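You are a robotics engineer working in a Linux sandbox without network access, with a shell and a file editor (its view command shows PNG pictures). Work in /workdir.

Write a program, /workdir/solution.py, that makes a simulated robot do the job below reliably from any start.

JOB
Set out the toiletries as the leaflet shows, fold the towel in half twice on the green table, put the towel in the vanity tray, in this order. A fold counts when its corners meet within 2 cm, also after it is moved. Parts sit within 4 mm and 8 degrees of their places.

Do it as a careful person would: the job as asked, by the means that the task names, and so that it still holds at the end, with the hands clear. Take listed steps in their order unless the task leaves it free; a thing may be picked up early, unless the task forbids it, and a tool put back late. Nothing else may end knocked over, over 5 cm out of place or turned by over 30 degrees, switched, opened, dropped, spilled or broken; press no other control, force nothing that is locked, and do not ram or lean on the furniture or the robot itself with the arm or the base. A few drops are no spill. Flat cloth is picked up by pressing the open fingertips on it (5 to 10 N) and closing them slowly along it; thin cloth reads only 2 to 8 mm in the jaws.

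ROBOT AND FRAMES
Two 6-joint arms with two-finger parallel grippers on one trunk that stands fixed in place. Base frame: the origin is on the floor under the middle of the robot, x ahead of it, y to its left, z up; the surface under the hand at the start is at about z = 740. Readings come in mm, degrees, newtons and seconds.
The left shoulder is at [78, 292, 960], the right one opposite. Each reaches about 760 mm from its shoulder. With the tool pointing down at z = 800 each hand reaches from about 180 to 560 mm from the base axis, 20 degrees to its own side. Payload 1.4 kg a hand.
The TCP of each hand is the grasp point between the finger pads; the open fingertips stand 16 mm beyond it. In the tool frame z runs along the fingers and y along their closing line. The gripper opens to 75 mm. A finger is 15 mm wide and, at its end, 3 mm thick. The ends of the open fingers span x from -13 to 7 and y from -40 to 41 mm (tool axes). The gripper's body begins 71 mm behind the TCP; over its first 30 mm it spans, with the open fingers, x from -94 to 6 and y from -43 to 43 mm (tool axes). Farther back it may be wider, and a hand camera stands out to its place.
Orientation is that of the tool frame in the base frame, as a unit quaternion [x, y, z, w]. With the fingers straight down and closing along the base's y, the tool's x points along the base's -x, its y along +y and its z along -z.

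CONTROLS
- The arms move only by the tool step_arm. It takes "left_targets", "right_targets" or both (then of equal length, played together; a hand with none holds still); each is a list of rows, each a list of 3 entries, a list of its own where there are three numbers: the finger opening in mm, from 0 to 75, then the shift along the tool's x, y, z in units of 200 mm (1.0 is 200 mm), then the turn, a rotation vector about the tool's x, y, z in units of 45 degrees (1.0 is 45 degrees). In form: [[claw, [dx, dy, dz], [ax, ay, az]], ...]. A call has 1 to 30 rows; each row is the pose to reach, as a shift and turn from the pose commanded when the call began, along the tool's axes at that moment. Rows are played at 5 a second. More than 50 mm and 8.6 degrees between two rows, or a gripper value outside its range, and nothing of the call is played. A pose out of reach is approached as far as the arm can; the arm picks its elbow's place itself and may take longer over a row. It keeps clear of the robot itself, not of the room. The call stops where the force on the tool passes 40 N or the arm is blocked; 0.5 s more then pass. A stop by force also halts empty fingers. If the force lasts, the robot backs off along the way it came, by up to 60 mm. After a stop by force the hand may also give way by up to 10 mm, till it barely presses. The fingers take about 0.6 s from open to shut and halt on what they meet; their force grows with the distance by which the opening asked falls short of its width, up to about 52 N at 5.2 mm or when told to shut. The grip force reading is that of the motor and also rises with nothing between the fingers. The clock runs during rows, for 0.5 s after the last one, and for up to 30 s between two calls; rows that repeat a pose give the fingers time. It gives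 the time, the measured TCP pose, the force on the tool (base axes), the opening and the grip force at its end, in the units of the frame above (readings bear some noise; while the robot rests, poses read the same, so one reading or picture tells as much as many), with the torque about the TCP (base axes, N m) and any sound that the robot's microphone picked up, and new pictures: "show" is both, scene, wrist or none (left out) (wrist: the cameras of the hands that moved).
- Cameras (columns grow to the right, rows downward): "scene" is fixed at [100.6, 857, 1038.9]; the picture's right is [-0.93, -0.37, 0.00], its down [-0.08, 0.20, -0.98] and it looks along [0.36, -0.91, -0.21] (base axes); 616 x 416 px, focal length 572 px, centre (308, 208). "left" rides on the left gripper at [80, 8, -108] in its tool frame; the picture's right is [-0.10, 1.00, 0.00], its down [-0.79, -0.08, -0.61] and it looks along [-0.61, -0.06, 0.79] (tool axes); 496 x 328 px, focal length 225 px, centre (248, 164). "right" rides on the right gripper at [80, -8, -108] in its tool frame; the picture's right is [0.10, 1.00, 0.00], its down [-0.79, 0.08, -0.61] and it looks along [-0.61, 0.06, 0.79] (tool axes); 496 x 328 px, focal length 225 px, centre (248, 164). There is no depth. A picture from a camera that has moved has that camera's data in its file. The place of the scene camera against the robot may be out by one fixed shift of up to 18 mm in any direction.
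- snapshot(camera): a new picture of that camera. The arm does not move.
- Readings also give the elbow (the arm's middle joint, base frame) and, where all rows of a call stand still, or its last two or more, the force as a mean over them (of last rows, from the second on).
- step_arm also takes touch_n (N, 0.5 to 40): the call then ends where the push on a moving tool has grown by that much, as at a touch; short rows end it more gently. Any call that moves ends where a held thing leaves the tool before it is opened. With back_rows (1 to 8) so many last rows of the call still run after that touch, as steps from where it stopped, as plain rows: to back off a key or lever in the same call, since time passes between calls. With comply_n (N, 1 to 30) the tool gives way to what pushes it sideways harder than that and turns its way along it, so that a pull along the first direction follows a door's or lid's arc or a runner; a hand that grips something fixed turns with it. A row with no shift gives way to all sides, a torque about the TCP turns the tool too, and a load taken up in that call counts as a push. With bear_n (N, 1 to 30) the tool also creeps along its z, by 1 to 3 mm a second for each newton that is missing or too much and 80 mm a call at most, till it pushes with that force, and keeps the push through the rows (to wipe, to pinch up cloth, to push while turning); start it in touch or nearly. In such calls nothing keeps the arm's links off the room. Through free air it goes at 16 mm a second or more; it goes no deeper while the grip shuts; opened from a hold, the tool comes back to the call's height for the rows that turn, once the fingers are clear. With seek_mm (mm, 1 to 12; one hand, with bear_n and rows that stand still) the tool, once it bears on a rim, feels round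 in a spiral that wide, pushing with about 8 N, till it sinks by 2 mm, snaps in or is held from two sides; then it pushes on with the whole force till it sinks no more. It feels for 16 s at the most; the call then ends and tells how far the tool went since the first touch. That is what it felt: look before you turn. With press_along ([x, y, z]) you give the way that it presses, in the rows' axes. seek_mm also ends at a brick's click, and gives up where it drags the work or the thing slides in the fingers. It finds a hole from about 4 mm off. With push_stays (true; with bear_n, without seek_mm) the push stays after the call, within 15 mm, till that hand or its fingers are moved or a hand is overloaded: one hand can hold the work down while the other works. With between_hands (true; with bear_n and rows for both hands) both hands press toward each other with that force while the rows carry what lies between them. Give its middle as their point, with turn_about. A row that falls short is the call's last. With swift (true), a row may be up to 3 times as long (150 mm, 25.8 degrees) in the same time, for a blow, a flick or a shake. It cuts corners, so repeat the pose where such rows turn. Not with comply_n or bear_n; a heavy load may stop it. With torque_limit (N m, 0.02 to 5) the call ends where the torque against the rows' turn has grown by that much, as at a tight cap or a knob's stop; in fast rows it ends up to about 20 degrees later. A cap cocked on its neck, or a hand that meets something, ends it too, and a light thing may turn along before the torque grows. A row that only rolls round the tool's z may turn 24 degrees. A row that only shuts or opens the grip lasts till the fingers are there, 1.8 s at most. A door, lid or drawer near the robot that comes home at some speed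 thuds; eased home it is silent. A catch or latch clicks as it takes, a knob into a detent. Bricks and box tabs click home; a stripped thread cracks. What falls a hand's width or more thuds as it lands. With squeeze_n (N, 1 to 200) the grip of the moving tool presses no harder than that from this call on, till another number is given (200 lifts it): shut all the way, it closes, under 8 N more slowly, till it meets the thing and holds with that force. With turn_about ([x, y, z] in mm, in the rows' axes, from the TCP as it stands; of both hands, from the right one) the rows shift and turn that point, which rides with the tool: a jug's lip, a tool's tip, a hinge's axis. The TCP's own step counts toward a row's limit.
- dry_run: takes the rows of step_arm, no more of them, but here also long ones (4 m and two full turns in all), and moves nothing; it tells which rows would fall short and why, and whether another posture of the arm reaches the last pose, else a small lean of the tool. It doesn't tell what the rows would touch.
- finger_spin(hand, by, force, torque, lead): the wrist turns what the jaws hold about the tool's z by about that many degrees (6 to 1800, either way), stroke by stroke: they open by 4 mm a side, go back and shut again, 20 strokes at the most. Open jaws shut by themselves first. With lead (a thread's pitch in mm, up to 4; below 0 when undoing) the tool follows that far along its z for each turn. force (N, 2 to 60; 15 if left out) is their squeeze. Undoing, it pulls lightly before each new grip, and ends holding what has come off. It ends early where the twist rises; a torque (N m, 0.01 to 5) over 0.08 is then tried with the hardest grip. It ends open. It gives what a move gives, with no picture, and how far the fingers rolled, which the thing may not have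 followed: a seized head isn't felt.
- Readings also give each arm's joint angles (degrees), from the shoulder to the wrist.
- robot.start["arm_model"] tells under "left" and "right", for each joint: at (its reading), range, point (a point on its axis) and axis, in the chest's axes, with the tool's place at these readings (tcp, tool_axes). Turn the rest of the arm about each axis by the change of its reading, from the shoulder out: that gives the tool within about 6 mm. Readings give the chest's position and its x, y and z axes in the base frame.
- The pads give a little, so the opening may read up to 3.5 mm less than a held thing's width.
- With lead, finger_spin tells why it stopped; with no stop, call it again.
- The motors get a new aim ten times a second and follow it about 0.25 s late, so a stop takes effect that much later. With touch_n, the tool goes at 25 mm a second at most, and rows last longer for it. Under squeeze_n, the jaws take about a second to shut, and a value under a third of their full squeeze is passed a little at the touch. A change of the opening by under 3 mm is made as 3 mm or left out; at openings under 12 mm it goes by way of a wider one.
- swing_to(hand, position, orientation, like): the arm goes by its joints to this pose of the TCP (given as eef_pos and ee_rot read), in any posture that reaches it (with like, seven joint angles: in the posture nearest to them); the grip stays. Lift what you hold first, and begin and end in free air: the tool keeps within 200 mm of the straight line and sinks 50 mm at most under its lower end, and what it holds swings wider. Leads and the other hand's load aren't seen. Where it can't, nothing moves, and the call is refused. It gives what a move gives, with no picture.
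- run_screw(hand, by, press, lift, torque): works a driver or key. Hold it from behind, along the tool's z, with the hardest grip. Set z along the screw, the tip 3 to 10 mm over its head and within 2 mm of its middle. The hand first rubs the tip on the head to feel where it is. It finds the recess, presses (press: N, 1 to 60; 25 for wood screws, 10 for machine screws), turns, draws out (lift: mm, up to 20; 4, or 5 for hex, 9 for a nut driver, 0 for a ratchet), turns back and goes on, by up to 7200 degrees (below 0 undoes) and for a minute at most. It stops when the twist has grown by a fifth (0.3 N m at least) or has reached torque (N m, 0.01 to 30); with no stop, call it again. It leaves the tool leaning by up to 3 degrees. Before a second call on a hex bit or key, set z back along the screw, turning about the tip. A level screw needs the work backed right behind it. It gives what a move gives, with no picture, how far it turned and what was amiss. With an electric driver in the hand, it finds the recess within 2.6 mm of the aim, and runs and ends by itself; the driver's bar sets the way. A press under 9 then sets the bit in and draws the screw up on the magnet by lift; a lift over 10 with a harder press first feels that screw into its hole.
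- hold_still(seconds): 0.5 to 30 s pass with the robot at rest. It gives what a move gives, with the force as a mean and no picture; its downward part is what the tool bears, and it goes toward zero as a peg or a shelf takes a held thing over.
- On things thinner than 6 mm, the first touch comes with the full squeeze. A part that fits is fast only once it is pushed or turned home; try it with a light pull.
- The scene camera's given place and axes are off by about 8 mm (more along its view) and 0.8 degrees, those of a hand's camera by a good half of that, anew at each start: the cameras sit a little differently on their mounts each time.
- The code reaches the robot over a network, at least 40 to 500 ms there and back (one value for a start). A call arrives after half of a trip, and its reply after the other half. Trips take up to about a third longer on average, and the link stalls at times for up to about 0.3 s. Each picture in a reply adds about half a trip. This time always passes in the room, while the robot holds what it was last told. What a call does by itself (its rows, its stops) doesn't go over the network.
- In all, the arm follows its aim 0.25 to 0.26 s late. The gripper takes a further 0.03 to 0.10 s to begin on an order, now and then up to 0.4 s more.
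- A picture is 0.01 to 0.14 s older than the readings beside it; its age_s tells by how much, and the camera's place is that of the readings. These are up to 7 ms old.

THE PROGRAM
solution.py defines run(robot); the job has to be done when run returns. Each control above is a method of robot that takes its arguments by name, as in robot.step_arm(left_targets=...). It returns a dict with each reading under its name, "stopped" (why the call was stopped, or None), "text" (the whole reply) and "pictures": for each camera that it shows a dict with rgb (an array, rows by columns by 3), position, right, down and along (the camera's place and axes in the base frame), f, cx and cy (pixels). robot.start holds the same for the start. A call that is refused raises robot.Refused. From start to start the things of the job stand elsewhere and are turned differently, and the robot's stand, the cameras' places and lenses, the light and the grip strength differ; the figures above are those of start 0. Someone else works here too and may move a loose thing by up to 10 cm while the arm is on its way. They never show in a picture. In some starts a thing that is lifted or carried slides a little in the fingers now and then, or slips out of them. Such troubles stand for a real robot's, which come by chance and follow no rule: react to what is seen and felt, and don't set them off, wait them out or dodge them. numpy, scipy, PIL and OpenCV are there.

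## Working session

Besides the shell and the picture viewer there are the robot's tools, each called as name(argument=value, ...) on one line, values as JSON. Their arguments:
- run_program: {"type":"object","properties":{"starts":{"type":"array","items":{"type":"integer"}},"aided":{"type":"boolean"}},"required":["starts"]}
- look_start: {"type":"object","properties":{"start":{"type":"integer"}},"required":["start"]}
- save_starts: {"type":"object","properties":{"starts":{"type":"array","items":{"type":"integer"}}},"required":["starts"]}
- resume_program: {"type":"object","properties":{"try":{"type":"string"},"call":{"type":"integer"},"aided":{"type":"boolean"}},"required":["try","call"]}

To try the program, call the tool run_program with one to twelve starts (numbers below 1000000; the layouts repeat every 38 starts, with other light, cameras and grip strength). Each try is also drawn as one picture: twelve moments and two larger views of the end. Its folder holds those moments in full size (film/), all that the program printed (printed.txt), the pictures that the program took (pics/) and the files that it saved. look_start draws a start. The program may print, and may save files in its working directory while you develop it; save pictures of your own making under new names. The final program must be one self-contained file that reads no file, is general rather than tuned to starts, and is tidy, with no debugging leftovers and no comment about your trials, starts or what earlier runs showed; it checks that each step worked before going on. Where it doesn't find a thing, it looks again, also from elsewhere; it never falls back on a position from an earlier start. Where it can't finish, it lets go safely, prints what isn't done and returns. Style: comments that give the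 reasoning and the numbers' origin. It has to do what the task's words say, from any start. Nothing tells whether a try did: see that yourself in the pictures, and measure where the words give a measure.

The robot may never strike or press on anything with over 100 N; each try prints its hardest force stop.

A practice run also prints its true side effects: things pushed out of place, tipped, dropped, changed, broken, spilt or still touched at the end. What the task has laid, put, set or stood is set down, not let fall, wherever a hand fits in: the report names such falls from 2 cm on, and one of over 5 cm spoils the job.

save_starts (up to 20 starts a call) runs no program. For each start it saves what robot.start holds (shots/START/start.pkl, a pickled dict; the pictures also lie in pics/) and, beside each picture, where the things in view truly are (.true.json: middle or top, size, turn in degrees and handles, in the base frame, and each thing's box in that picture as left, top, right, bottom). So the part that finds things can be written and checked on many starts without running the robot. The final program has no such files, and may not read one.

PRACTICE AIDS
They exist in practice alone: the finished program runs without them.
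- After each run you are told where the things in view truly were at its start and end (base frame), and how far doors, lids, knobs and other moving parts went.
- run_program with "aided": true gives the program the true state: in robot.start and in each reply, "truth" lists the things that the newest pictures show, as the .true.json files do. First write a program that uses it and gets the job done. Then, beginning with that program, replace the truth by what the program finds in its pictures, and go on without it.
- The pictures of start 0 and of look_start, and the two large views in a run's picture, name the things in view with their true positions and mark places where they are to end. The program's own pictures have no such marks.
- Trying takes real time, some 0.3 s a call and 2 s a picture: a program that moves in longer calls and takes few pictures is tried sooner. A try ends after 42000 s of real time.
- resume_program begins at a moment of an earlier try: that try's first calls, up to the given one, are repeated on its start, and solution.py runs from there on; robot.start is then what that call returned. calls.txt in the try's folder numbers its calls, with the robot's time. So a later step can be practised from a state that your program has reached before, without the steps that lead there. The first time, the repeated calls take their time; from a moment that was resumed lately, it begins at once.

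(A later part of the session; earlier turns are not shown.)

```bash
cd /workdir && head -30 runs/116_start1295/calls.txt | cut -c1-220; tail -3 runs/116_start1295/calls.txt | cut -c1-220; cat an25.py; cat exp/probe.txt
```

```text
1 0.8 s swing_to
2 1.6 s swing_to
3 3.4 s step_arm
4 4.5 s hold_still
5 4.6 s snapshot
6 5.8 s hold_still
7 5.9 s snapshot
8 9.6 s step_arm
9 10.7 s hold_still
10 10.8 s snapshot
11 14.4 s step_arm
12 15.5 s hold_still
13 15.6 s snapshot
14 19.1 s step_arm
15 20.2 s hold_still
16 20.4 s snapshot
17 23.5 s step_arm
18 24.6 s hold_still
19 24.7 s snapshot
20 30.0 s step_arm
21 31.1 s hold_still
22 31.2 s snapshot
23 34.2 s step_arm
24 35.3 s hold_still
25 35.4 s snapshot
26 39.1 s step_arm
27 40.2 s hold_still
28 40.3 s snapshot
29 46.0 s step_arm
30 47.1 s hold_still
1201 2173.3 s hold_still
1202 2173.5 s snapshot
1203 2176.8 s step_arm
"""call numbers of the pictures taken just before each pinch"""
import sys,glob
for d in sorted(glob.glob(f'runs/{sys.argv[1]}_start*')):
    C=[l.split() for l in open(d+'/calls.txt')]; t=[float(c[1]) for c in C]; n=[c[3] for c in C]
    out=[]
    for i in range(len(C)-6):
        if n[i]=='snapshot' and n[i+1:i+5]==['step_arm']*4 and 4.5<t[i+3]-t[i+2]<5.9 and 1.2<t[i+2]-t[i+1]<2.4:
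            k=1
            while i+k<len(n) and n[i+k]=='step_arm': k+=1
            out.append((int(C[i][0]),k-1))
    print(d,len(C),out[-7:])
def run(robot):
    print("stopped:", robot.start["stopped"], "| out of reach" * ("hand out of reach" in robot.start["text"]))
    print("gaps", robot.start["left_finger_gap"], robot.start["right_finger_gap"], robot.start["right_eef_pos"])
    for camera in ("scene", "left", "right"):
        for t in robot.snapshot(camera=camera).get("truth") or []:
            if t["name"] == "towel":
                print(t["own_corners"], t["centre"], t["top_z"])
                return
```

View /workdir/runs/116_start1295/film.png

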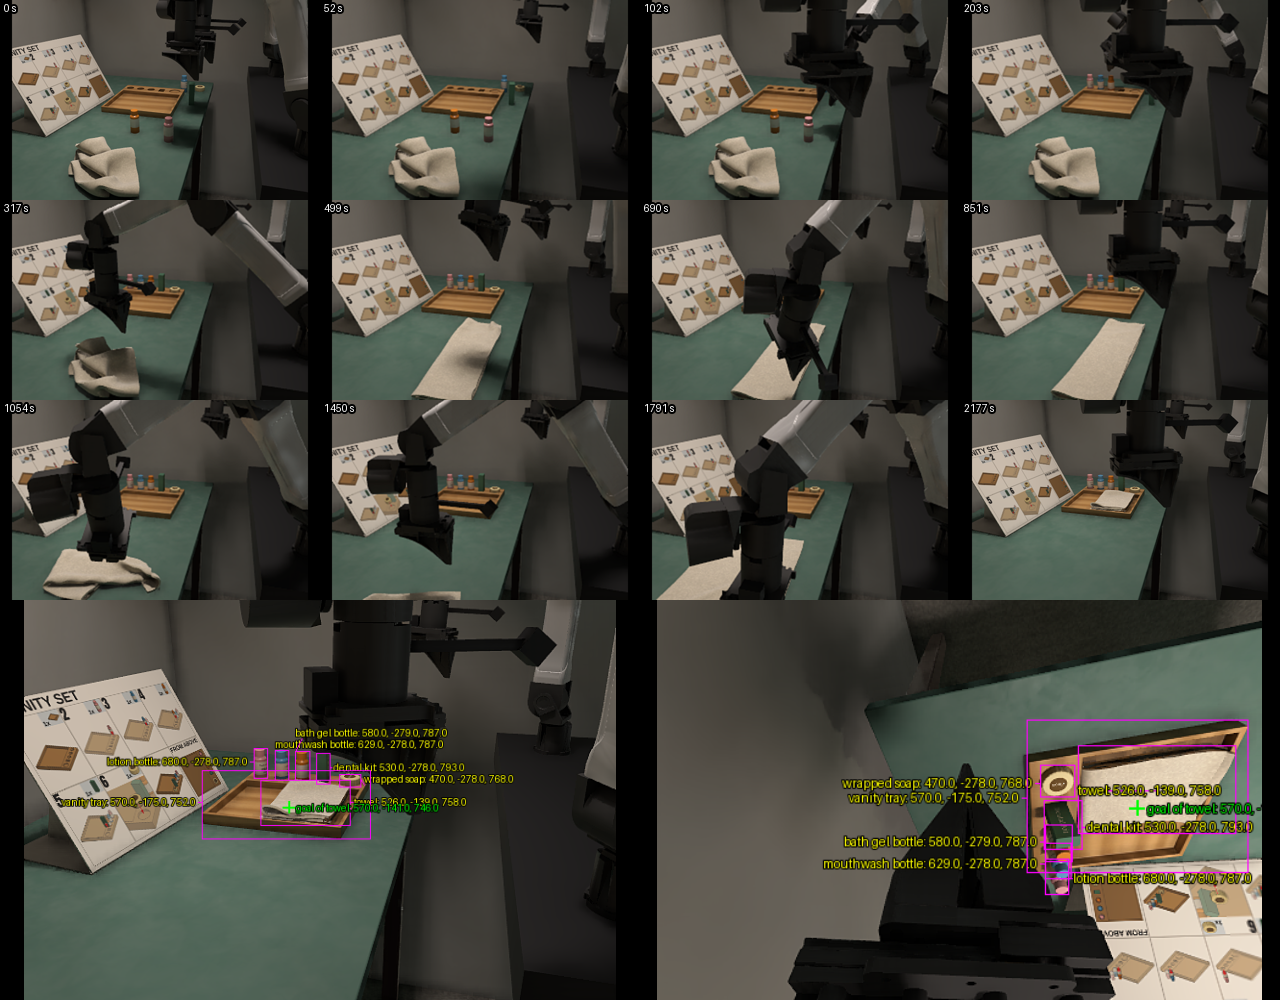

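View /workdir/runs/116_start1290/film.png

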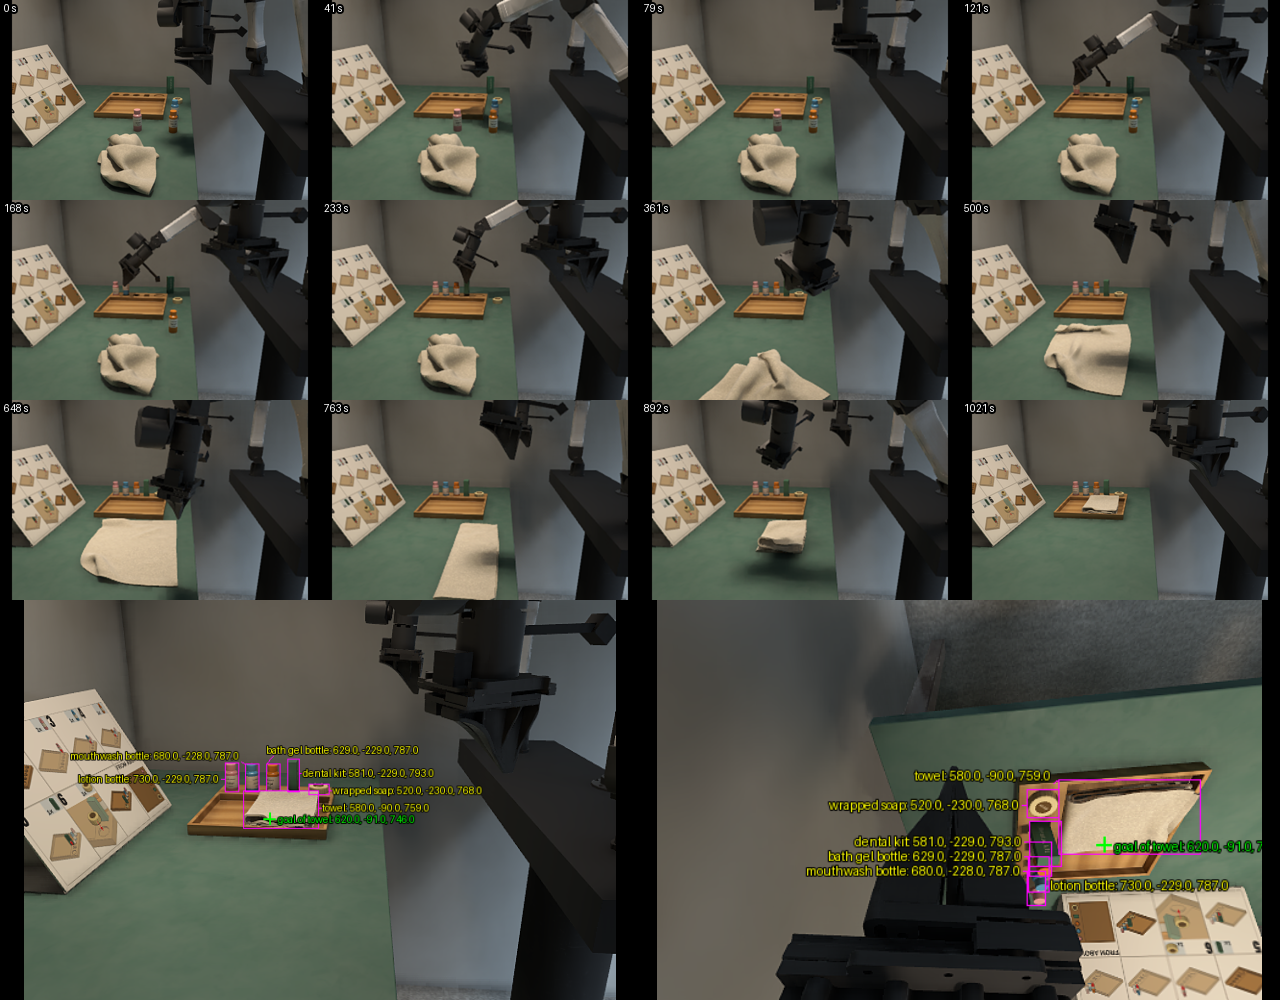

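```bash
cd /workdir && ls runs/116_start1290/film; ls runs/116_start1290/pics | head -80; sed -n 50,130p runs/116_start1290/calls.txt | tr '\n' ';'
```

```text
00_0s.png
01_41s.png
02_79s.png
03_121s.png
04_168s.png
05_233s.png
06_361s.png
07_500s.png
08_648s.png
09_763s.png
10_892s.png
11_1021s.png
000_left.json
000_left.png
000_right.json
000_right.png
000_scene.json
000_scene.png
005_left.json
005_left.png
008_right.json
008_right.png
011_left.json
011_left.png
013_right.json
013_right.png
017_left.json
017_left.png
021_left.json
021_left.png
025_left.json
025_left.png
029_left.json
029_left.png
032_left.json
032_left.png
036_left.json
036_left.png
040_left.json
040_left.png
044_right.json
044_right.png
047_right.json
047_right.png
051_right.json
051_right.png
055_right.json
055_right.png
059_right.json
059_right.png
062_right.json
062_right.png
066_right.json
066_right.png
069_left.json
069_left.png
073_left.json
073_left.png
080_right.json
080_right.png
085_right.json
085_right.png
092_right.json
092_right.png
095_right.json
095_right.png
107_right.json
107_right.png
119_right.json
119_right.png
125_right.json
125_right.png
130_right.json
130_right.png
137_right.json
137_right.png
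140_right.json
140_right.png
153_right.json
153_right.png
159_right.json
159_right.png
164_right.json
164_right.png
170_right.json
170_right.png
174_right.json
174_right.png
187_right.json
187_right.png
192_right.json
192_right.png
50 74.8 s hold_still;51 74.9 s snapshot;52 79.2 s step_arm;53 80.2 s hold_still;54 80.4 s snapshot;55 82.9 s step_arm;56 84.0 s hold_still;57 84.1 s snapshot;58 86.0 s step_arm;59 87.1 s hold_still;60 87.2 s snapshot;61 95.8 s step_arm;62 100.3 s step_arm;63 101.3 s step_arm;64 102.4 s hold_still;65 102.5 s snapshot;66 105.4 s step_arm;67 106.2 s step_arm;68 107.3 s hold_still;69 107.4 s snapshot;70 109.4 s step_arm;71 110.4 s step_arm;72 111.9 s step_arm;73 115.1 s step_arm;74 116.2 s hold_still;75 116.3 s snapshot;76 118.0 s step_arm;77 119.1 s hold_still;78 119.2 s snapshot;79 121.2 s step_arm;80 122.0 s step_arm;81 122.8 s step_arm;82 123.7 s step_arm;83 124.5 s step_arm;84 125.3 s step_arm;85 126.1 s step_arm;86 127.6 s step_arm;87 128.7 s hold_still;88 128.8 s snapshot;89 130.7 s step_arm;90 131.5 s step_arm;91 132.3 s step_arm;92 133.1 s step_arm;93 134.0 s step_arm;94 134.8 s step_arm;95 136.0 s step_arm;96 137.3 s step_arm;97 139.1 s step_arm;98 140.2 s hold_still;99 140.2 s snapshot;100 141.9 s step_arm;101 145.3 s step_arm;102 146.1 s step_arm;103 147.2 s hold_still;104 147.3 s snapshot;105 149.8 s step_arm;106 150.6 s step_arm;107 151.7 s hold_still;108 151.8 s snapshot;109 153.6 s step_arm;110 154.6 s step_arm;111 156.0 s step_arm;112 159.0 s step_arm;113 160.1 s hold_still;114 160.2 s snapshot;115 162.0 s step_arm;116 163.1 s hold_still;117 163.2 s snapshot;118 165.2 s step_arm;119 166.0 s step_arm;120 166.8 s step_arm;121 167.8 s step_arm;122 168.6 s step_arm;123 169.5 s step_arm;124 170.4 s step_arm;125 171.6 s step_arm;126 172.8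 s step_arm;127 174.6 s step_arm;128 175.7 s hold_still;129 175.8 s snapshot;130 177.5 s step_arm;
```

```bash
cd /workdir && python3 -c "
from PIL import Image
d='runs/116_start1290/'
fs=['film/03_121s.png','film/04_168s.png','film/05_233s.png']
ims=[Image.open(d+f).convert('RGB') for f in fs]
print(ims[0].size)
W=Image.new('RGB',(1488,1056))
for i,im in enumerate(ims):
    w,h=im.size
    W.paste(im.crop((int(w*.25),int(h*.3),int(w*.7),int(h*.75))).resize((496,400)),(i*496,0))
for i,n in enumerate([92,95,107,119,125,130]):
    W.paste(Image.open(d+'pics/%03d_right.png'%n),((i%3)*496,400+(i//3)*328))
W.save('/tmp/m.png')
"
```

```text
(640, 400)
```

View /tmp/m.png

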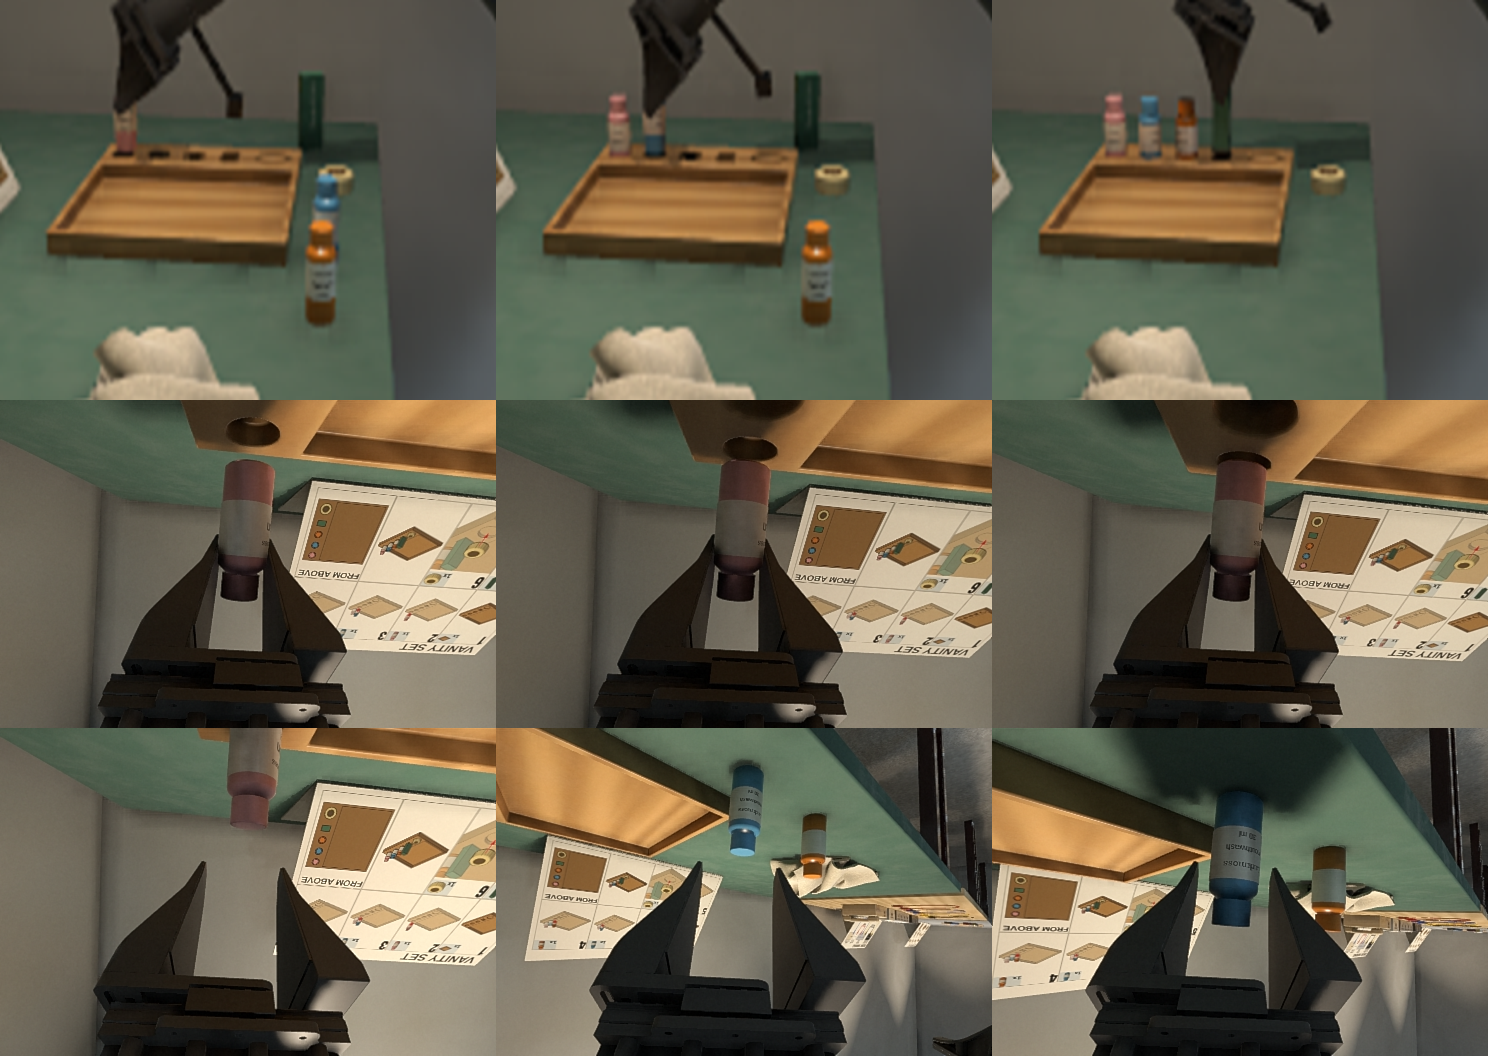

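run_program(starts=[1301,1302,1303,1304,1305,1306,1307,1308,1309,1310,1326,1349])

```text
start 1301: the program ran to its end; ended at 957 s after 590 calls; force stops 0; side effects: none; picture: runs/117_start1301/film.png
truly, at the start (base frame, mm): lotion bottle middle [239.0, -109.0, 779.0], turned 94.0 degrees; mouthwash bottle middle [379.0, 67.0, 779.0], turned 176.0 degrees; bath gel bottle middle [258.0, 101.0, 779.0], turned -32.0 degrees; dental kit middle [236.0, -182.0, 785.0], turned 63.0 degrees; wrapped soap middle [343.0, -515.0, 750.0], turned -89.0 degrees; towel middle [398.0, 163.0, 763.0], its own corners [[398.0, 198.0, 743.0], [476.0, 95.0, 743.0], [415.0, 68.0, 784.0], [299.0, 239.0, 743.0]], 28% lying open; green table top [530.0, 70.0, 740.0], turned -90.0 degrees; vanity tray top [420.0, -191.0, 746.0], turned -90.0 degrees; vanity tray middle [420.0, -225.0, 752.0], turned -90.0 degrees
truly, at the end (base frame, mm): lotion bottle middle [529.0, -328.0, 787.0], turned 59.0 degrees; mouthwash bottle middle [479.0, -329.0, 787.0], turned 124.0 degrees; bath gel bottle middle [431.0, -328.0, 787.0], turned -97.0 degrees; dental kit middle [379.0, -329.0, 793.0], turned 90.0 degrees; wrapped soap middle [321.0, -329.0, 768.0], turned -106.0 degrees; towel middle [388.0, -195.0, 759.0], its own corners [[326.0, -99.0, 750.0], [323.0, -106.0, 773.0], [328.0, -93.0, 767.0], [327.0, -99.0, 756.0]], 26% lying open; vanity tray top [420.0, -191.0, 746.0], turned -90.0 degrees; vanity tray middle [420.0, -225.0, 752.0], turned -90.0 degrees

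start 1302: the program ran to its end; ended at 771 s after 453 calls; force stops 0; side effects: none; picture: runs/117_start1302/film.png
truly, at the start (base frame, mm): lotion bottle middle [420.0, 73.0, 779.0], turned 79.0 degrees; mouthwash bottle middle [453.0, -490.0, 779.0], turned 81.0 degrees; bath gel bottle middle [371.0, -204.0, 779.0], turned -110.0 degrees; dental kit middle [534.0, -460.0, 785.0], turned -132.0 degrees; wrapped soap middle [370.0, -373.0, 750.0], turned -84.0 degrees; towel middle [490.0, 242.0, 761.0], its own corners [[485.0, 281.0, 743.0], [577.0, 193.0, 743.0], [535.0, 138.0, 770.0], [385.0, 306.0, 743.0]], 31% lying open; green table top [680.0, 70.0, 740.0], turned -90.0 degrees; vanity tray top [570.0, -191.0, 746.0], turned -90.0 degrees; vanity tray middle [570.0, -225.0, 752.0], turned -90.0 degrees
truly, at the end (base frame, mm): lotion bottle middle [680.0, -329.0, 787.0], turned 31.0 degrees; mouthwash bottle middle [631.0, -328.0, 787.0], turned 102.0 degrees; bath gel bottle middle [580.0, -329.0, 787.0], turned -133.0 degrees; dental kit middle [530.0, -329.0, 793.0], turned -89.0 degrees; wrapped soap middle [470.0, -328.0, 768.0], turned -65.0 degrees; towel middle [526.0, -195.0, 759.0], its own corners [[455.0, -106.0, 749.0], [457.0, -108.0, 767.0], [458.0, -98.0, 762.0], [459.0, -104.0, 755.0]], 25% lying open; green table top [680.0, 70.0, 740.0], turned -90.0 degrees; vanity tray top [570.0, -191.0, 746.0], turned -90.0 degrees; vanity tray middle [570.0, -225.0, 752.0], turned -90.0 degrees

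start 1303: the program ran to its end; ended at 737 s after 466 calls; force stops 0; side effects: none; picture: runs/117_start1303/film.png
truly, at the start (base frame, mm): lotion bottle middle [330.0, -195.0, 779.0], turned 93.0 degrees; mouthwash bottle middle [295.0, -38.0, 779.0], turned -113.0 degrees; bath gel bottle middle [358.0, -44.0, 779.0], turned -7.0 degrees; dental kit middle [335.0, -323.0, 785.0], turned 57.0 degrees; wrapped soap middle [385.0, -432.0, 750.0], turned 158.0 degrees; towel middle [460.0, 178.0, 761.0], its own corners [[469.0, 211.0, 743.0], [531.0, 104.0, 743.0], [464.0, 73.0, 748.0], [368.0, 282.0, 743.0]], 31% lying open; green table top [630.0, 70.0, 740.0], turned -90.0 degrees; vanity tray top [520.0, -191.0, 746.0], turned -90.0 degrees; vanity tray middle [520.0, -225.0, 752.0], turned -90.0 degrees
truly, at the end (base frame, mm): lotion bottle middle [630.0, -329.0, 787.0], turned 46.0 degrees; mouthwash bottle middle [579.0, -328.0, 787.0], turned -177.0 degrees; bath gel bottle middle [530.0, -328.0, 787.0], turned -44.0 degrees; dental kit middle [479.0, -327.0, 793.0], turned 90.0 degrees; wrapped soap middle [420.0, -328.0, 768.0], turned 179.0 degrees; towel middle [480.0, -194.0, 759.0], its own corners [[412.0, -105.0, 751.0], [411.0, -106.0, 768.0], [412.0, -95.0, 763.0], [413.0, -101.0, 757.0]], 26% lying open; green table top [630.0, 70.0, 740.0], turned -90.0 degrees; vanity tray top [520.0, -191.0, 746.0], turned -90.0 degrees; vanity tray middle [520.0, -225.0, 752.0], turned -90.0 degrees

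start 1304: the program ran to its end; ended at 916 s after 522 calls; force stops 0; side effects: none; picture: runs/117_start1304/film.png
truly, at the start (base frame, mm): lotion bottle middle [290.0, 30.0, 779.0], turned -125.0 degrees; mouthwash bottle middle [487.0, 19.0, 779.0], turned 154.0 degrees; bath gel bottle middle [298.0, -378.0, 779.0], turned -109.0 degrees; dental kit middle [380.0, -458.0, 785.0], turned -127.0 degrees; wrapped soap middle [368.0, -540.0, 750.0], turned -67.0 degrees; towel middle [415.0, 198.0, 761.0], its own corners [[430.0, 236.0, 743.0], [464.0, 119.0, 744.0], [377.0, 79.0, 743.0], [354.0, 315.0, 743.0]], 31% lying open; green table top [580.0, 20.0, 740.0], turned -90.0 degrees; vanity tray top [470.0, -241.0, 746.0], turned -90.0 degrees; vanity tray middle [470.0, -275.0, 752.0], turned -90.0 degrees
truly, at the end (base frame, mm): lotion bottle middle [579.0, -378.0, 787.0], turned 163.0 degrees; mouthwash bottle middle [530.0, -378.0, 787.0], turned 98.0 degrees; bath gel bottle middle [481.0, -378.0, 787.0], turned -99.0 degrees; dental kit middle [431.0, -379.0, 793.0], turned -90.0 degrees; wrapped soap middle [369.0, -379.0, 768.0], turned -41.0 degrees; towel middle [438.0, -241.0, 759.0], its own corners [[373.0, -147.0, 753.0], [375.0, -149.0, 772.0], [379.0, -138.0, 768.0], [376.0, -146.0, 760.0]], 26% lying open; green table top [580.0, 20.0, 740.0], turned -90.0 degrees; vanity tray top [470.0, -241.0, 746.0], turned -90.0 degrees; vanity tray middle [470.0, -275.0, 752.0], turned -90.0 degrees

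start 1305: the program ran to its end; ended at 827 s after 483 calls; force stops 0; side effects: none; picture: runs/117_start1305/film.png
truly, at the start (base frame, mm): lotion bottle middle [270.0, 115.0, 779.0], turned -143.0 degrees; mouthwash bottle middle [284.0, -80.0, 779.0], turned -58.0 degrees; bath gel bottle middle [272.0, -160.0, 779.0], turned 47.0 degrees; dental kit middle [286.0, -343.0, 785.0], turned 84.0 degrees; wrapped soap middle [260.0, -235.0, 750.0], turned -89.0 degrees; towel middle [490.0, 289.0, 761.0], its own corners [[498.0, 322.0, 743.0], [557.0, 204.0, 743.0], [498.0, 183.0, 768.0], [399.0, 400.0, 743.0]], 30% lying open; green table top [580.0, 170.0, 740.0], turned -90.0 degrees; vanity tray top [470.0, -91.0, 746.0], turned -90.0 degrees; vanity tray middle [470.0, -125.0, 752.0], turned -90.0 degrees
truly, at the end (base frame, mm): lotion bottle middle [581.0, -228.0, 787.0], turned 162.0 degrees; mouthwash bottle middle [531.0, -229.0, 787.0], turned -117.0 degrees; bath gel bottle middle [479.0, -229.0, 787.0], turned 4.0 degrees; dental kit middle [431.0, -229.0, 793.0], turned 90.0 degrees; wrapped soap middle [371.0, -229.0, 768.0], turned -154.0 degrees; towel middle [434.0, -96.0, 759.0], its own corners [[372.0, 2.0, 751.0], [370.0, -11.0, 772.0], [372.0, 4.0, 762.0], [370.0, -1.0, 757.0]], 25% lying open; green table top [580.0, 170.0, 740.0], turned -90.0 degrees; vanity tray top [470.0, -91.0, 746.0], turned -90.0 degrees; vanity tray middle [470.0, -125.0, 752.0], turned -90.0 degrees

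start 1306: the program ran to its end; ended at 728 s after 417 calls; force stops 0; side effects: none; picture: runs/117_start1306/film.png
truly, at the start (base frame, mm): lotion bottle middle [405.0, 69.0, 779.0], turned -114.0 degrees; mouthwash bottle middle [339.0, -371.0, 779.0], turned -129.0 degrees; bath gel bottle middle [312.0, -265.0, 779.0], turned 114.0 degrees; dental kit middle [335.0, -155.0, 785.0], turned -96.0 degrees; wrapped soap middle [453.0, -19.0, 750.0], turned 155.0 degrees; towel middle [496.0, 232.0, 763.0], its own corners [[497.0, 270.0, 743.0], [568.0, 167.0, 744.0], [500.0, 126.0, 768.0], [399.0, 317.0, 743.0]], 28% lying open; green table top [630.0, 70.0, 740.0], turned -90.0 degrees; vanity tray top [520.0, -191.0, 746.0], turned -90.0 degrees; vanity tray middle [520.0, -225.0, 752.0], turned -90.0 degrees
truly, at the end (base frame, mm): lotion bottle middle [629.0, -328.0, 787.0], turned -156.0 degrees; mouthwash bottle middle [580.0, -328.0, 787.0], turned -97.0 degrees; bath gel bottle middle [531.0, -329.0, 787.0], turned 80.0 degrees; dental kit middle [481.0, -329.0, 793.0], turned -89.0 degrees; wrapped soap middle [420.0, -330.0, 768.0], turned 113.0 degrees; towel middle [485.0, -194.0, 759.0], its own corners [[424.0, -98.0, 749.0], [427.0, -103.0, 774.0], [430.0, -90.0, 768.0], [427.0, -95.0, 756.0]], 26% lying open; green table top [630.0, 70.0, 740.0], turned -90.0 degrees; vanity tray top [520.0, -191.0, 746.0], turned -90.0 degrees; vanity tray middle [520.0, -225.0, 752.0], turned -90.0 degrees

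start 1307: the program ran to its end; ended at 790 s after 487 calls; force stops 0; side effects: none; picture: runs/117_start1307/film.png
truly, at the start (base frame, mm): lotion bottle middle [565.0, 114.0, 779.0], turned 4.0 degrees; mouthwash bottle middle [372.0, -79.0, 779.0], turned -161.0 degrees; bath gel bottle middle [460.0, -393.0, 779.0], turned -28.0 degrees; dental kit middle [347.0, -332.0, 785.0], turned -27.0 degrees; wrapped soap middle [381.0, -211.0, 750.0], turned -54.0 degrees; towel middle [590.0, 283.0, 762.0], its own corners [[591.0, 318.0, 743.0], [655.0, 212.0, 744.0], [584.0, 178.0, 767.0], [499.0, 371.0, 743.0]], 27% lying open; vanity tray top [570.0, -141.0, 746.0], turned -90.0 degrees; vanity tray middle [570.0, -175.0, 752.0], turned -90.0 degrees
truly, at the end (base frame, mm): lotion bottle middle [680.0, -279.0, 787.0], turned -34.0 degrees; mouthwash bottle middle [629.0, -279.0, 787.0], turned 158.0 degrees; bath gel bottle middle [581.0, -278.0, 787.0], turned -24.0 degrees; dental kit middle [529.0, -279.0, 793.0], turned -91.0 degrees; wrapped soap middle [469.0, -280.0, 768.0], turned -66.0 degrees; towel middle [526.0, -147.0, 759.0], its own corners [[457.0, -56.0, 749.0], [462.0, -55.0, 774.0], [463.0, -46.0, 762.0], [459.0, -55.0, 755.0]], 25% lying open; green table top [680.0, 120.0, 740.0], turned -90.0 degrees; vanity tray top [570.0, -141.0, 746.0], turned -90.0 degrees; vanity tray middle [570.0, -175.0, 752.0], turned -90.0 degrees

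start 1308: the program ran to its end; ended at 876 s after 532 calls; force stops 0; side effects: none; picture: runs/117_start1308/film.png
truly, at the start (base frame, mm): lotion bottle middle [335.0, 105.0, 779.0], turned 105.0 degrees; mouthwash bottle middle [391.0, 128.0, 779.0], turned -112.0 degrees; bath gel bottle middle [267.0, -137.0, 779.0], turned -45.0 degrees; dental kit middle [266.0, -340.0, 785.0], turned 44.0 degrees; wrapped soap middle [391.0, -355.0, 750.0], turned -179.0 degrees; towel middle [445.0, 325.0, 762.0], its own corners [[455.0, 360.0, 743.0], [507.0, 245.0, 744.0], [432.0, 222.0, 775.0], [371.0, 429.0, 743.0]], 28% lying open; green table top [580.0, 120.0, 740.0], turned -90.0 degrees; vanity tray top [470.0, -141.0, 746.0], turned -90.0 degrees; vanity tray middle [470.0, -175.0, 752.0], turned -90.0 degrees
truly, at the end (base frame, mm): lotion bottle middle [579.0, -279.0, 787.0], turned 54.0 degrees; mouthwash bottle middle [529.0, -278.0, 787.0], turned -162.0 degrees; bath gel bottle middle [479.0, -279.0, 787.0], turned -77.0 degrees; dental kit middle [431.0, -278.0, 793.0], turned 90.0 degrees; wrapped soap middle [371.0, -278.0, 768.0], turned -120.0 degrees; towel middle [426.0, -147.0, 759.0], its own corners [[355.0, -58.0, 749.0], [354.0, -63.0, 772.0], [356.0, -50.0, 761.0], [356.0, -57.0, 755.0]], 25% lying open; green table top [580.0, 120.0, 740.0], turned -90.0 degrees; vanity tray top [470.0, -141.0, 746.0], turned -90.0 degrees; vanity tray middle [470.0, -175.0, 752.0], turned -90.0 degrees

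start 1309: the program ran to its end; ended at 1104 s after 611 calls; force stops 0; side effects: none; picture: runs/117_start1309/film.png
truly, at the start (base frame, mm): lotion bottle middle [343.0, 144.0, 779.0], turned -38.0 degrees; mouthwash bottle middle [360.0, -269.0, 779.0], turned 141.0 degrees; bath gel bottle middle [286.0, 198.0, 779.0], turned 143.0 degrees; dental kit middle [213.0, -78.0, 785.0], turned -50.0 degrees; wrapped soap middle [214.0, -268.0, 750.0], turned 136.0 degrees; towel middle [309.0, 397.0, 760.0], its own corners [[325.0, 437.0, 743.0], [358.0, 317.0, 744.0], [266.0, 276.0, 743.0], [247.0, 525.0, 743.0]], 32% lying open; green table top [530.0, 220.0, 740.0], turned -90.0 degrees; vanity tray top [420.0, -41.0, 746.0], turned -90.0 degrees; vanity tray middle [420.0, -75.0, 752.0], turned -90.0 degrees; leaflet middle [702.0, 84.0, 873.0], turned -97.0 degrees
truly, at the end (base frame, mm): lotion bottle middle [529.0, -178.0, 787.0], turned -86.0 degrees; mouthwash bottle middle [479.0, -178.0, 787.0], turned -117.0 degrees; bath gel bottle middle [430.0, -179.0, 787.0], turned 90.0 degrees; dental kit middle [379.0, -179.0, 793.0], turned -90.0 degrees; wrapped soap middle [321.0, -179.0, 768.0], turned -66.0 degrees; towel middle [383.0, -49.0, 760.0], its own corners [[314.0, 45.0, 749.0], [309.0, 33.0, 768.0], [315.0, 46.0, 761.0], [317.0, 43.0, 755.0]], 26% lying open; green table top [530.0, 220.0, 740.0], turned -90.0 degrees; vanity tray top [420.0, -41.0, 746.0], turned -90.0 degrees; vanity tray middle [420.0, -75.0, 752.0], turned -90.0 degrees

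start 1310: the program ran to its end; ended at 1143 s after 671 calls; force stops 0; side effects: none; picture: runs/117_start1310/film.png
truly, at the start (base frame, mm): lotion bottle middle [430.0, 13.0, 779.0], turned 128.0 degrees; mouthwash bottle middle [344.0, -117.0, 779.0], turned 152.0 degrees; bath gel bottle middle [405.0, -411.0, 779.0], turned -161.0 degrees; dental kit middle [360.0, -515.0, 785.0], turned 126.0 degrees; wrapped soap middle [334.0, -284.0, 750.0], turned 35.0 degrees; towel middle [524.0, 188.0, 762.0], its own corners [[514.0, 224.0, 743.0], [621.0, 156.0, 743.0], [572.0, 96.0, 769.0], [410.0, 230.0, 743.0]], 28% lying open; green table top [630.0, 70.0, 740.0], turned -90.0 degrees; vanity tray top [520.0, -191.0, 746.0], turned -90.0 degrees; vanity tray middle [520.0, -225.0, 752.0], turned -90.0 degrees
truly, at the end (base frame, mm): lotion bottle middle [629.0, -329.0, 787.0], turned 88.0 degrees; mouthwash bottle middle [580.0, -329.0, 787.0], turned 123.0 degrees; bath gel bottle middle [531.0, -328.0, 787.0], turned -135.0 degrees; dental kit middle [479.0, -329.0, 793.0], turned 90.0 degrees; wrapped soap middle [421.0, -329.0, 768.0], turned 52.0 degrees; towel middle [481.0, -193.0, 759.0], its own corners [[415.0, -100.0, 749.0], [412.0, -107.0, 768.0], [413.0, -95.0, 761.0], [418.0, -101.0, 755.0]], 27% lying open; green table top [630.0, 70.0, 740.0], turned -90.0 degrees; vanity tray top [520.0, -191.0, 746.0], turned -90.0 degrees; vanity tray middle [520.0, -225.0, 752.0], turned -90.0 degrees

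start 1326: the program ran to its end; ended at 948 s after 495 calls; force stops 0; side effects: none; picture: runs/117_start1326/film.png
truly, at the start (base frame, mm): lotion bottle middle [498.0, 31.0, 779.0], turned -170.0 degrees; mouthwash bottle middle [346.0, 171.0, 779.0], turned -61.0 degrees; bath gel bottle middle [416.0, 131.0, 779.0], turned 146.0 degrees; dental kit middle [448.0, 84.0, 785.0], turned 20.0 degrees; wrapped soap middle [630.0, -22.0, 750.0], turned -7.0 degrees; towel middle [227.0, 544.0, 760.0], its own corners [[207.0, 569.0, 743.0], [317.0, 527.0, 743.0], [287.0, 434.0, 745.0], [108.0, 564.0, 743.0]], 31% lying open; green table top [431.0, 530.0, 740.0], turned -45.0 degrees; vanity tray top [538.0, 268.0, 746.0], turned -45.0 degrees; leaflet middle [693.0, 540.0, 873.0], turned -50.0 degrees; vanity tray middle [562.0, 244.0, 752.0], turned -45.0 degrees
truly, at the end (base frame, mm): lotion bottle middle [712.0, 248.0, 787.0], turned 152.0 degrees; mouthwash bottle middle [679.0, 214.0, 787.0], turned -13.0 degrees; bath gel bottle middle [643.0, 179.0, 787.0], turned -168.0 degrees; dental kit middle [606.0, 142.0, 793.0], turned 136.0 degrees; wrapped soap middle [565.0, 99.0, 768.0], turned 53.0 degrees; towel middle [516.0, 240.0, 760.0], its own corners [[407.0, 259.0, 749.0], [404.0, 269.0, 772.0], [402.0, 273.0, 767.0], [407.0, 262.0, 757.0]], 25% lying open; green table top [431.0, 530.0, 740.0], turned -45.0 degrees; vanity tray top [538.0, 268.0, 746.0], turned -45.0 degrees

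start 1349: the program ran to its end; ended at 1144 s after 682 calls; force stops 0; side effects: none; picture: runs/117_start1349/film.png
truly, at the start (base frame, mm): lotion bottle middle [235.0, 246.0, 779.0], turned -159.0 degrees; mouthwash bottle middle [397.0, 120.0, 779.0], turned -100.0 degrees; bath gel bottle middle [389.0, 295.0, 779.0], turned -135.0 degrees; dental kit middle [433.0, 68.0, 785.0], turned -46.0 degrees; wrapped soap middle [536.0, -25.0, 750.0], turned -45.0 degrees; towel middle [313.0, 524.0, 761.0], its own corners [[291.0, 548.0, 743.0], [411.0, 520.0, 744.0], [382.0, 443.0, 765.0], [192.0, 518.0, 743.0]], 29% lying open; green table top [466.0, 495.0, 740.0], turned -45.0 degrees; vanity tray top [573.0, 233.0, 746.0], turned -45.0 degrees; leaflet middle [668.0, 507.0, 873.0], turned -48.0 degrees; vanity tray middle [597.0, 209.0, 752.0], turned -45.0 degrees
truly, at the end (base frame, mm): lotion bottle middle [749.0, 214.0, 787.0], turned -173.0 degrees; mouthwash bottle middle [714.0, 178.0, 787.0], turned -71.0 degrees; bath gel bottle middle [677.0, 142.0, 787.0], turned -129.0 degrees; dental kit middle [642.0, 107.0, 793.0], turned -43.0 degrees; wrapped soap middle [601.0, 66.0, 768.0], turned -48.0 degrees; towel middle [552.0, 203.0, 759.0], its own corners [[440.0, 224.0, 749.0], [443.0, 220.0, 771.0], [436.0, 233.0, 761.0], [442.0, 225.0, 755.0]], 26% lying open; green table top [466.0, 495.0, 740.0], turned -45.0 degrees; vanity tray top [574.0, 233.0, 746.0], turned -45.0 degrees; leaflet middle [668.0, 507.0, 873.0], turned -48.0 degrees
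```

```bash
cd /workdir; cat judge.py; ls; ls src exp | head -150; grep -n -iE "\bpat|smooth|flatten|stroke" solution.py | head -20
```

```text
"""corner spreads from pasted end corners"""
import sys,numpy as np
for l in sys.stdin:
    n,c=l.split(' ',1); C=np.array(eval(c),float)
    print(n,'level %.1f'%np.linalg.norm((C[:,None]-C)[...,:2],axis=-1).max(),end=' | ')
an1.py
an10.py
an10b.py
an11.py
an12.py
an13.py
an14.py
an15.py
an16.py
an17.py
an18.py
an19.py
an2.py
an20.pkl
an20.py
an21.py
an22.pkl
an22.py
an23.py
an24.py
an25.py
an26.py
an27.py
an28.py
an29.py
an3.py
an30.py
an31.py
an32.py
an33.py
an34.py
an35.py
an4.py
an5.py
an6.py
an7.py
an8.py
an9.py
bd0.py
both.py
build.py
cases.pkl
ck0.py
col0.py
col1.py
col2.py
col3.pkl
col3.py
col4.py
col5.py
col6.pkl
col6.py
col7.py
dr0.py
ed.py
exp
fr0.pkl
fr0.py
fr1.py
fr2.py
in0.py
in1.py
in2.py
in3.py
in4.py
in5.py
in6.py
in7.py
it0.py
it1.py
it2.py
it3.py
it4.pkl
it4.py
it5.py
it6.py
it7.py
it8.py
it9.py
judge.py
kin.py
ks.py
lay.py
mk30.py
mo0.py
mo1.py
mo2.py
mo3.py
mo4.py
mo5.py
mo6.py
mo7.py
mo8.py
mo9.py
mont.py
ms.py
nf.sh
ov.sh
ov2.sh
ov3.sh
pics
pl0.py
pl1.py
pl2.py
pl3.py
pl4.py
rg0.py
rg1.py
rm0.py
rp.py
runs
rw0.py
shots
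shots.py
si0.py
si1.py
slips.py
sm.sh
solution.py
sp.sh
src
st0.py
start0
summ.py
t1.py
t2.py
tip0.py
tip1.py
tn0.py
tr0.py
tr1.pkl
tr1.py
tr2.pkl
tr2.py
tr3.py
tr4.py
v
vw.py
vw1.py
vw2.py
exp:
e1.py
e10.py
e11.py
e12.py
e13.py
e14.py
e15.py
e16.py
e17.py
e18.py
e19.py
e2.py
e20.py
e21.py
e22.py
e23.py
e24.py
e25.py
e26.py
e27.py
e28.py
e29.py
e3.py
e30.txt
e31.py
e32.py
e33.py
e34.py
e35.py
e36.py
e37.py
e38.py
e39.py
e4.py
e5.py
e6.py
e7.py
e8.py
e9.py
e_dog.py
e_tmp.py
final_065.txt
final_078.txt
final_086.txt
final_107.txt
final_116.txt
lib.txt
lib2.txt
probe.txt
src_064
src_069
src_072
src_074
src_075
src_077
src_086
src_097
src_106
src_112
src_116
tmp.py
towel_old.txt
towel_v2.txt
towel_v3.txt
towel_v4.txt
towel_v5.txt
towel_v6.txt
towel_v7.txt
towel_v8.txt
towel_v9.txt

src:
00_head.py
10_arm.py
20_view.py
30_tray.py
40_room.py
50_items.py
55_setout.py
60_towel.py
70_run.py
dev.py
6:  3. strokes the crumpled towel flat, folds it lengthwise with both hands and crosswise with one;
7:  4. draws the folded towel into the tray, smooths it there, and looks at the toiletries once more.
325:    def move_all(self, paths, speed=150.0, **options):
328:        for arm, path in paths.items():
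329:            p, R = (np.array([now] + [knot[i] for knot in path]) for i, now in enumerate(arm.pose()))
331:            for knot in path:
348:    def move(self, arm, *path, **options):
349:        self.move_all({arm: path}, **options)
1832:        self.smooth()
1901:    def best_stroke(self, outline, corners, tired, care, shunned):
1902:        """The straight stroke (worth, from, to) that promises to open most of what the outline lacks of its frame,
1952:        """Stroke the towel until it lies flat with a long side in reach, and return that side's ends. Where strokes
1969:            worth, start, end = self.best_stroke(outline, corners, tired[-3:], care, shunned)
2321:    def smooth(self):
2322:        """The grip on the crease draws the top layer back. Stroke it out again while the tray's wall holds the others.
2323:        Of a stroke of 24 mm the soft arm takes 11 and the cloth's stretch about 7, so the layer moves by some 6."""
2327:        for strokes_left in (3, 2, 1, 0):
2330:            if short < 15 or not strokes_left:
```

```bash
cd /workdir && grep -nE "^(def|class|    def) " solution.py | cut -c1-130
```

```text
27:class Failure(Exception):
31:class Slipped(Failure):
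37:def turn(degrees):
42:def turn_of(matrix):
47:def tool(yaw, pitch=0.0, roll=0.0):
54:def align(a, b):
60:def heading(yaw):
66:def bearing(v):
70:def wrap(angle, period=360.0):
74:def norm(v):
78:def unit(v):
82:def at(xy, z):
88:def grid(*axes):
92:def between(rows, places):
97:def apply(R, v):
119:class Arm:
122:    def __init__(self, name, start):
144:    def chain(self, q):
155:    def jacobian(self, q):
160:    def lean(self, q, way=-UP):
164:    def give(self):
168:    def pose(self, q=None):
177:    def mount(self):
181:    def camera(self, p, R):
185:    def solve(self, p, R, seed=None, margin=2.0):
202:    def elbow_room(self, q):
211:    def converge(self, q, p, R, mm_per_degree, margin):
229:    def read(self, reply):
238:    def follow(self, q):
243:def hand_balls(gap):
254:class Body:
257:    def __init__(self, robot):
261:    def call(self, control, **arguments):
267:    def anchor(self, arm):
280:    def chain_pose(arm):
284:    def play(self, tracks, **options):
313:    def track(self, tracks, press=0.0, way=-UP, **options):
325:    def move_all(self, paths, speed=150.0, **options):
348:    def move(self, arm, *path, **options):
351:    def swing(self, goals, speed=190.0):
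360:    def nudge(self, arm, tip, goal):
372:    def lower(self, arm, tip, goal):
382:    def grip(self, arm, gap, rows=1, press=0.0, **options):
388:    def lift_hands(self):
395:    def look(self, arm):
400:def split_long_rows(tracks):
413:def timing(spans):
422:def camera_axes(picture):
426:def log_colour(rgb):
432:def table_colour(rgb):
440:class View:
443:    def __init__(self, arm, picture):
457:    def place(self):
469:    def project(self, points, eye=None, axes=None):
473:    def rays(self, pixels):
476:    def hit(self, pixels, z):
481:    def sample(self, image, points):
485:    def table(self, darkest=14):
488:    def wood(self):
492:def pick(image, pixels):
497:def strongest(slopes, offsets):
521:class Tray:
524:    def __init__(self, x, y, yaw):
528:    def to_room(self, points):
531:    def to_own(self, points):
534:    def ground(self, point):
545:def tray_edges(eye, rough, filled):
552:    def add(xy, side, z, shows, outline=False):
559:    def facing(xy, normal):
562:    def rectangle(middle, half, count):
583:class TrayFit:
587:    def __init__(self, view, tray, near=False, trust=0.05, aside=(0, 0)):
627:    def to_room(self, points):
631:    def tray(self):
638:def robust_fit(misses, x, count, scale, rounds=5):
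649:def spot_tray(view):
664:def find_tray(view):
679:def fingertip_pixels(views):
694:def adjust(tray, fits, tips):
702:    def misses(x):
722:def calibration_postures(view, tray, count):
736:    def pixels(q):
759:def calibrate(body):
800:class Chart:
803:    def __init__(self, low, high, step):
807:    def read(self, image, points):
811:    def hull(mask):
815:    def depth(self, mask):
821:def largest(mask):
826:class Room:
829:    def __init__(self, body, tray, views):
845:    def add(self, views):
864:    def place_tray(self, tray):
871:    def tray_astray(self, views):
879:    def look_at_tray(self):
895:    def clearance(self, arm, p, R, gap=OPEN, ignore=(), load=NO_LOAD):
907:    def distance(self, points, ignore, **more):
912:    def best_pose(self, arm, p, R, cost, gap=OPEN, ignore=(), margin=8.0, elbow=0.0):
924:    def travel(self, arm, p, R, heights=(CRUISE, CRUISE + 60), **what):
938:    def look_at(self, arm, point, distance, side=0.0):
952:    def look_over(self, view, spots, needs):
969:    def nearer_arm(self, spot):
972:    def look(self, spot):
981:    def make_way(self, arm):
984:    def park(self, *arms):
994:def placed_balls(arm):
1010:def colour_mask(view, name):
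1019:class Item:
1026:    def __init__(self, name, seat):
1031:    def edges(self, eye):
1047:    def width(self, grasp):
1050:    def balls(self, foot, axes):
1054:    def fit(self, views, foot, axes, doubt, rounds=9, by_colour=0.7):
1084:    def showing(self, views, foot, axes):
1089:    def candidates(self, room, views, points):
1099:    def find(self, room, views, sure=1.35 * SURE):
1123:    def rest(self, tray, views, foot, axes):
1136:class Bottle(Item):
1144:class Soap(Item):
1153:class Carton(Item):
1158:    def edges(self, eye):
1181:class Toiletries:
1184:    def __init__(self, room, views, towel):
1198:    def chart_items(self):
1203:    def off_seat(self, item):
1208:    def search(self, item, views=(), lenient=True):
1225:    def take_stock(self, doubted):
1239:    def in_well(self, item, views, sure=SURE):
1251:    def grasp(self, item, foot, axes, grasps):
1261:    def costs(self, arm, item, foot, axes):
1284:    def stages(self, item):
1299:    def plan(self, item, away_from=None):
1336:    def hover(self, arm, item, grasp):
1350:    def pick_up(self, arm, item, grasp, views):
1377:    def hand_for(held, foot, R, axis=UP):
1383:    def in_hand(view, item, held):
1401:    def mouth(self, item, views):
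1418:    def insert(self, arm, item, held, R):
1456:    def set_down(self, arm, p, R):
1460:    def carry(self, arm, item, held, p, R):
1467:    def release(self, arm):
1473:    def next_move(self, item):
1483:    def bring(self, item, arm, grasp, goal, axes):
1518:    def set_out(self, astray=None):
1555:class Undone(Failure):
1559:def from_plinth(points):
1563:def strain(arm, points, nearest, farthest):
1570:class Outline:
1573:    def __init__(self, room, views, around, in_tray=False):
1600:    def frame(self, size):
1614:    def plain_part(self, ends):
1621:    def girth(self, point, way):
1627:def best_match(view, probes, signs):
1637:def sharpen_corner(view, corner, inward):
1649:def missing_tip(view, corner, inward):
1655:def sharpen_edge(view, point, inward):
1662:def top_inset(view, corner, inward, layers):
1674:def corner_gap(view, corner, inward):
1685:def top_shortfall(view, corner, axis):
1698:def line(left, right, depth=0.0):
1704:def over(point, inward, *steps):
1709:class Hold:
1713:    def __init__(self, room, grip, places, *stations):
1720:    def choose_turns(self, *stations):
1726:    def spot(self, arm, point, inward):
1729:    def pose(self, arm, point, inward, tilt=0.0, gap=0.0):
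1746:    def reaches(self, stations):
1752:    def hover(self, point, inward):
1760:    def pinch(self, point, inward):
1785:    def check(self):
1789:    def lead(self, stations, speed=100.0):
1794:    def let_go(self, outward, share=1.0):
1802:class Towel:
1806:    def __init__(self, room):
1817:    def put_away(self):
1834:    def survey(self, distance=430, in_tray=False):
1855:    def draw_back(self):
1861:    def choose_site(self):
1879:    def off_table(self, corners, margin):
1883:    def askew(self, corners):
1887:    def awkwardness(self, corners):
1894:    def misplacement(self, corners, care, shunned):
1901:    def best_stroke(self, outline, corners, tired, care, shunned):
1943:    def within_reach(self, points):
1947:    def near_side(self, corners):
1951:    def spread(self):
1986:    def slide(self, points, turned=0.0, gap=26.0):
2006:    def span(self, length, shift=0.0, tucks=(0.0, 0.0)):
2011:    def two_handed(self, ends, grip=None):
2014:    def can_take(self, ends):
2020:    def can_shake(self, ends):
2023:    def hang(self, point, inward, goal):
2036:    def runway(self, hold):
2046:    def lay_out(self, *taken):
2057:    def shake_out(self, ends):
2064:    def pluck(self, outline, number):
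2087:    def set_down(self):
2107:    def aim(views, ends):
2114:    def take_side(self, grip, ends, insets=0.0):
2124:    def take_upper_edge(self):
2141:    def first_fold(self):
2173:    def close_view(self, corner, inward):
2184:    def inspect(self, corner, inward, layers):
2190:    def check_corner(self, corner, inward, layers):
2199:    def shift_corner(self, corner, inward, short, shift):
2214:    def check_strip(self):
2238:    def second_fold(self):
2261:    def find_packet(self):
2273:    def check_packet(self):
2284:    def stow(self):
2321:    def smooth(self):
2339:def run(robot):
```

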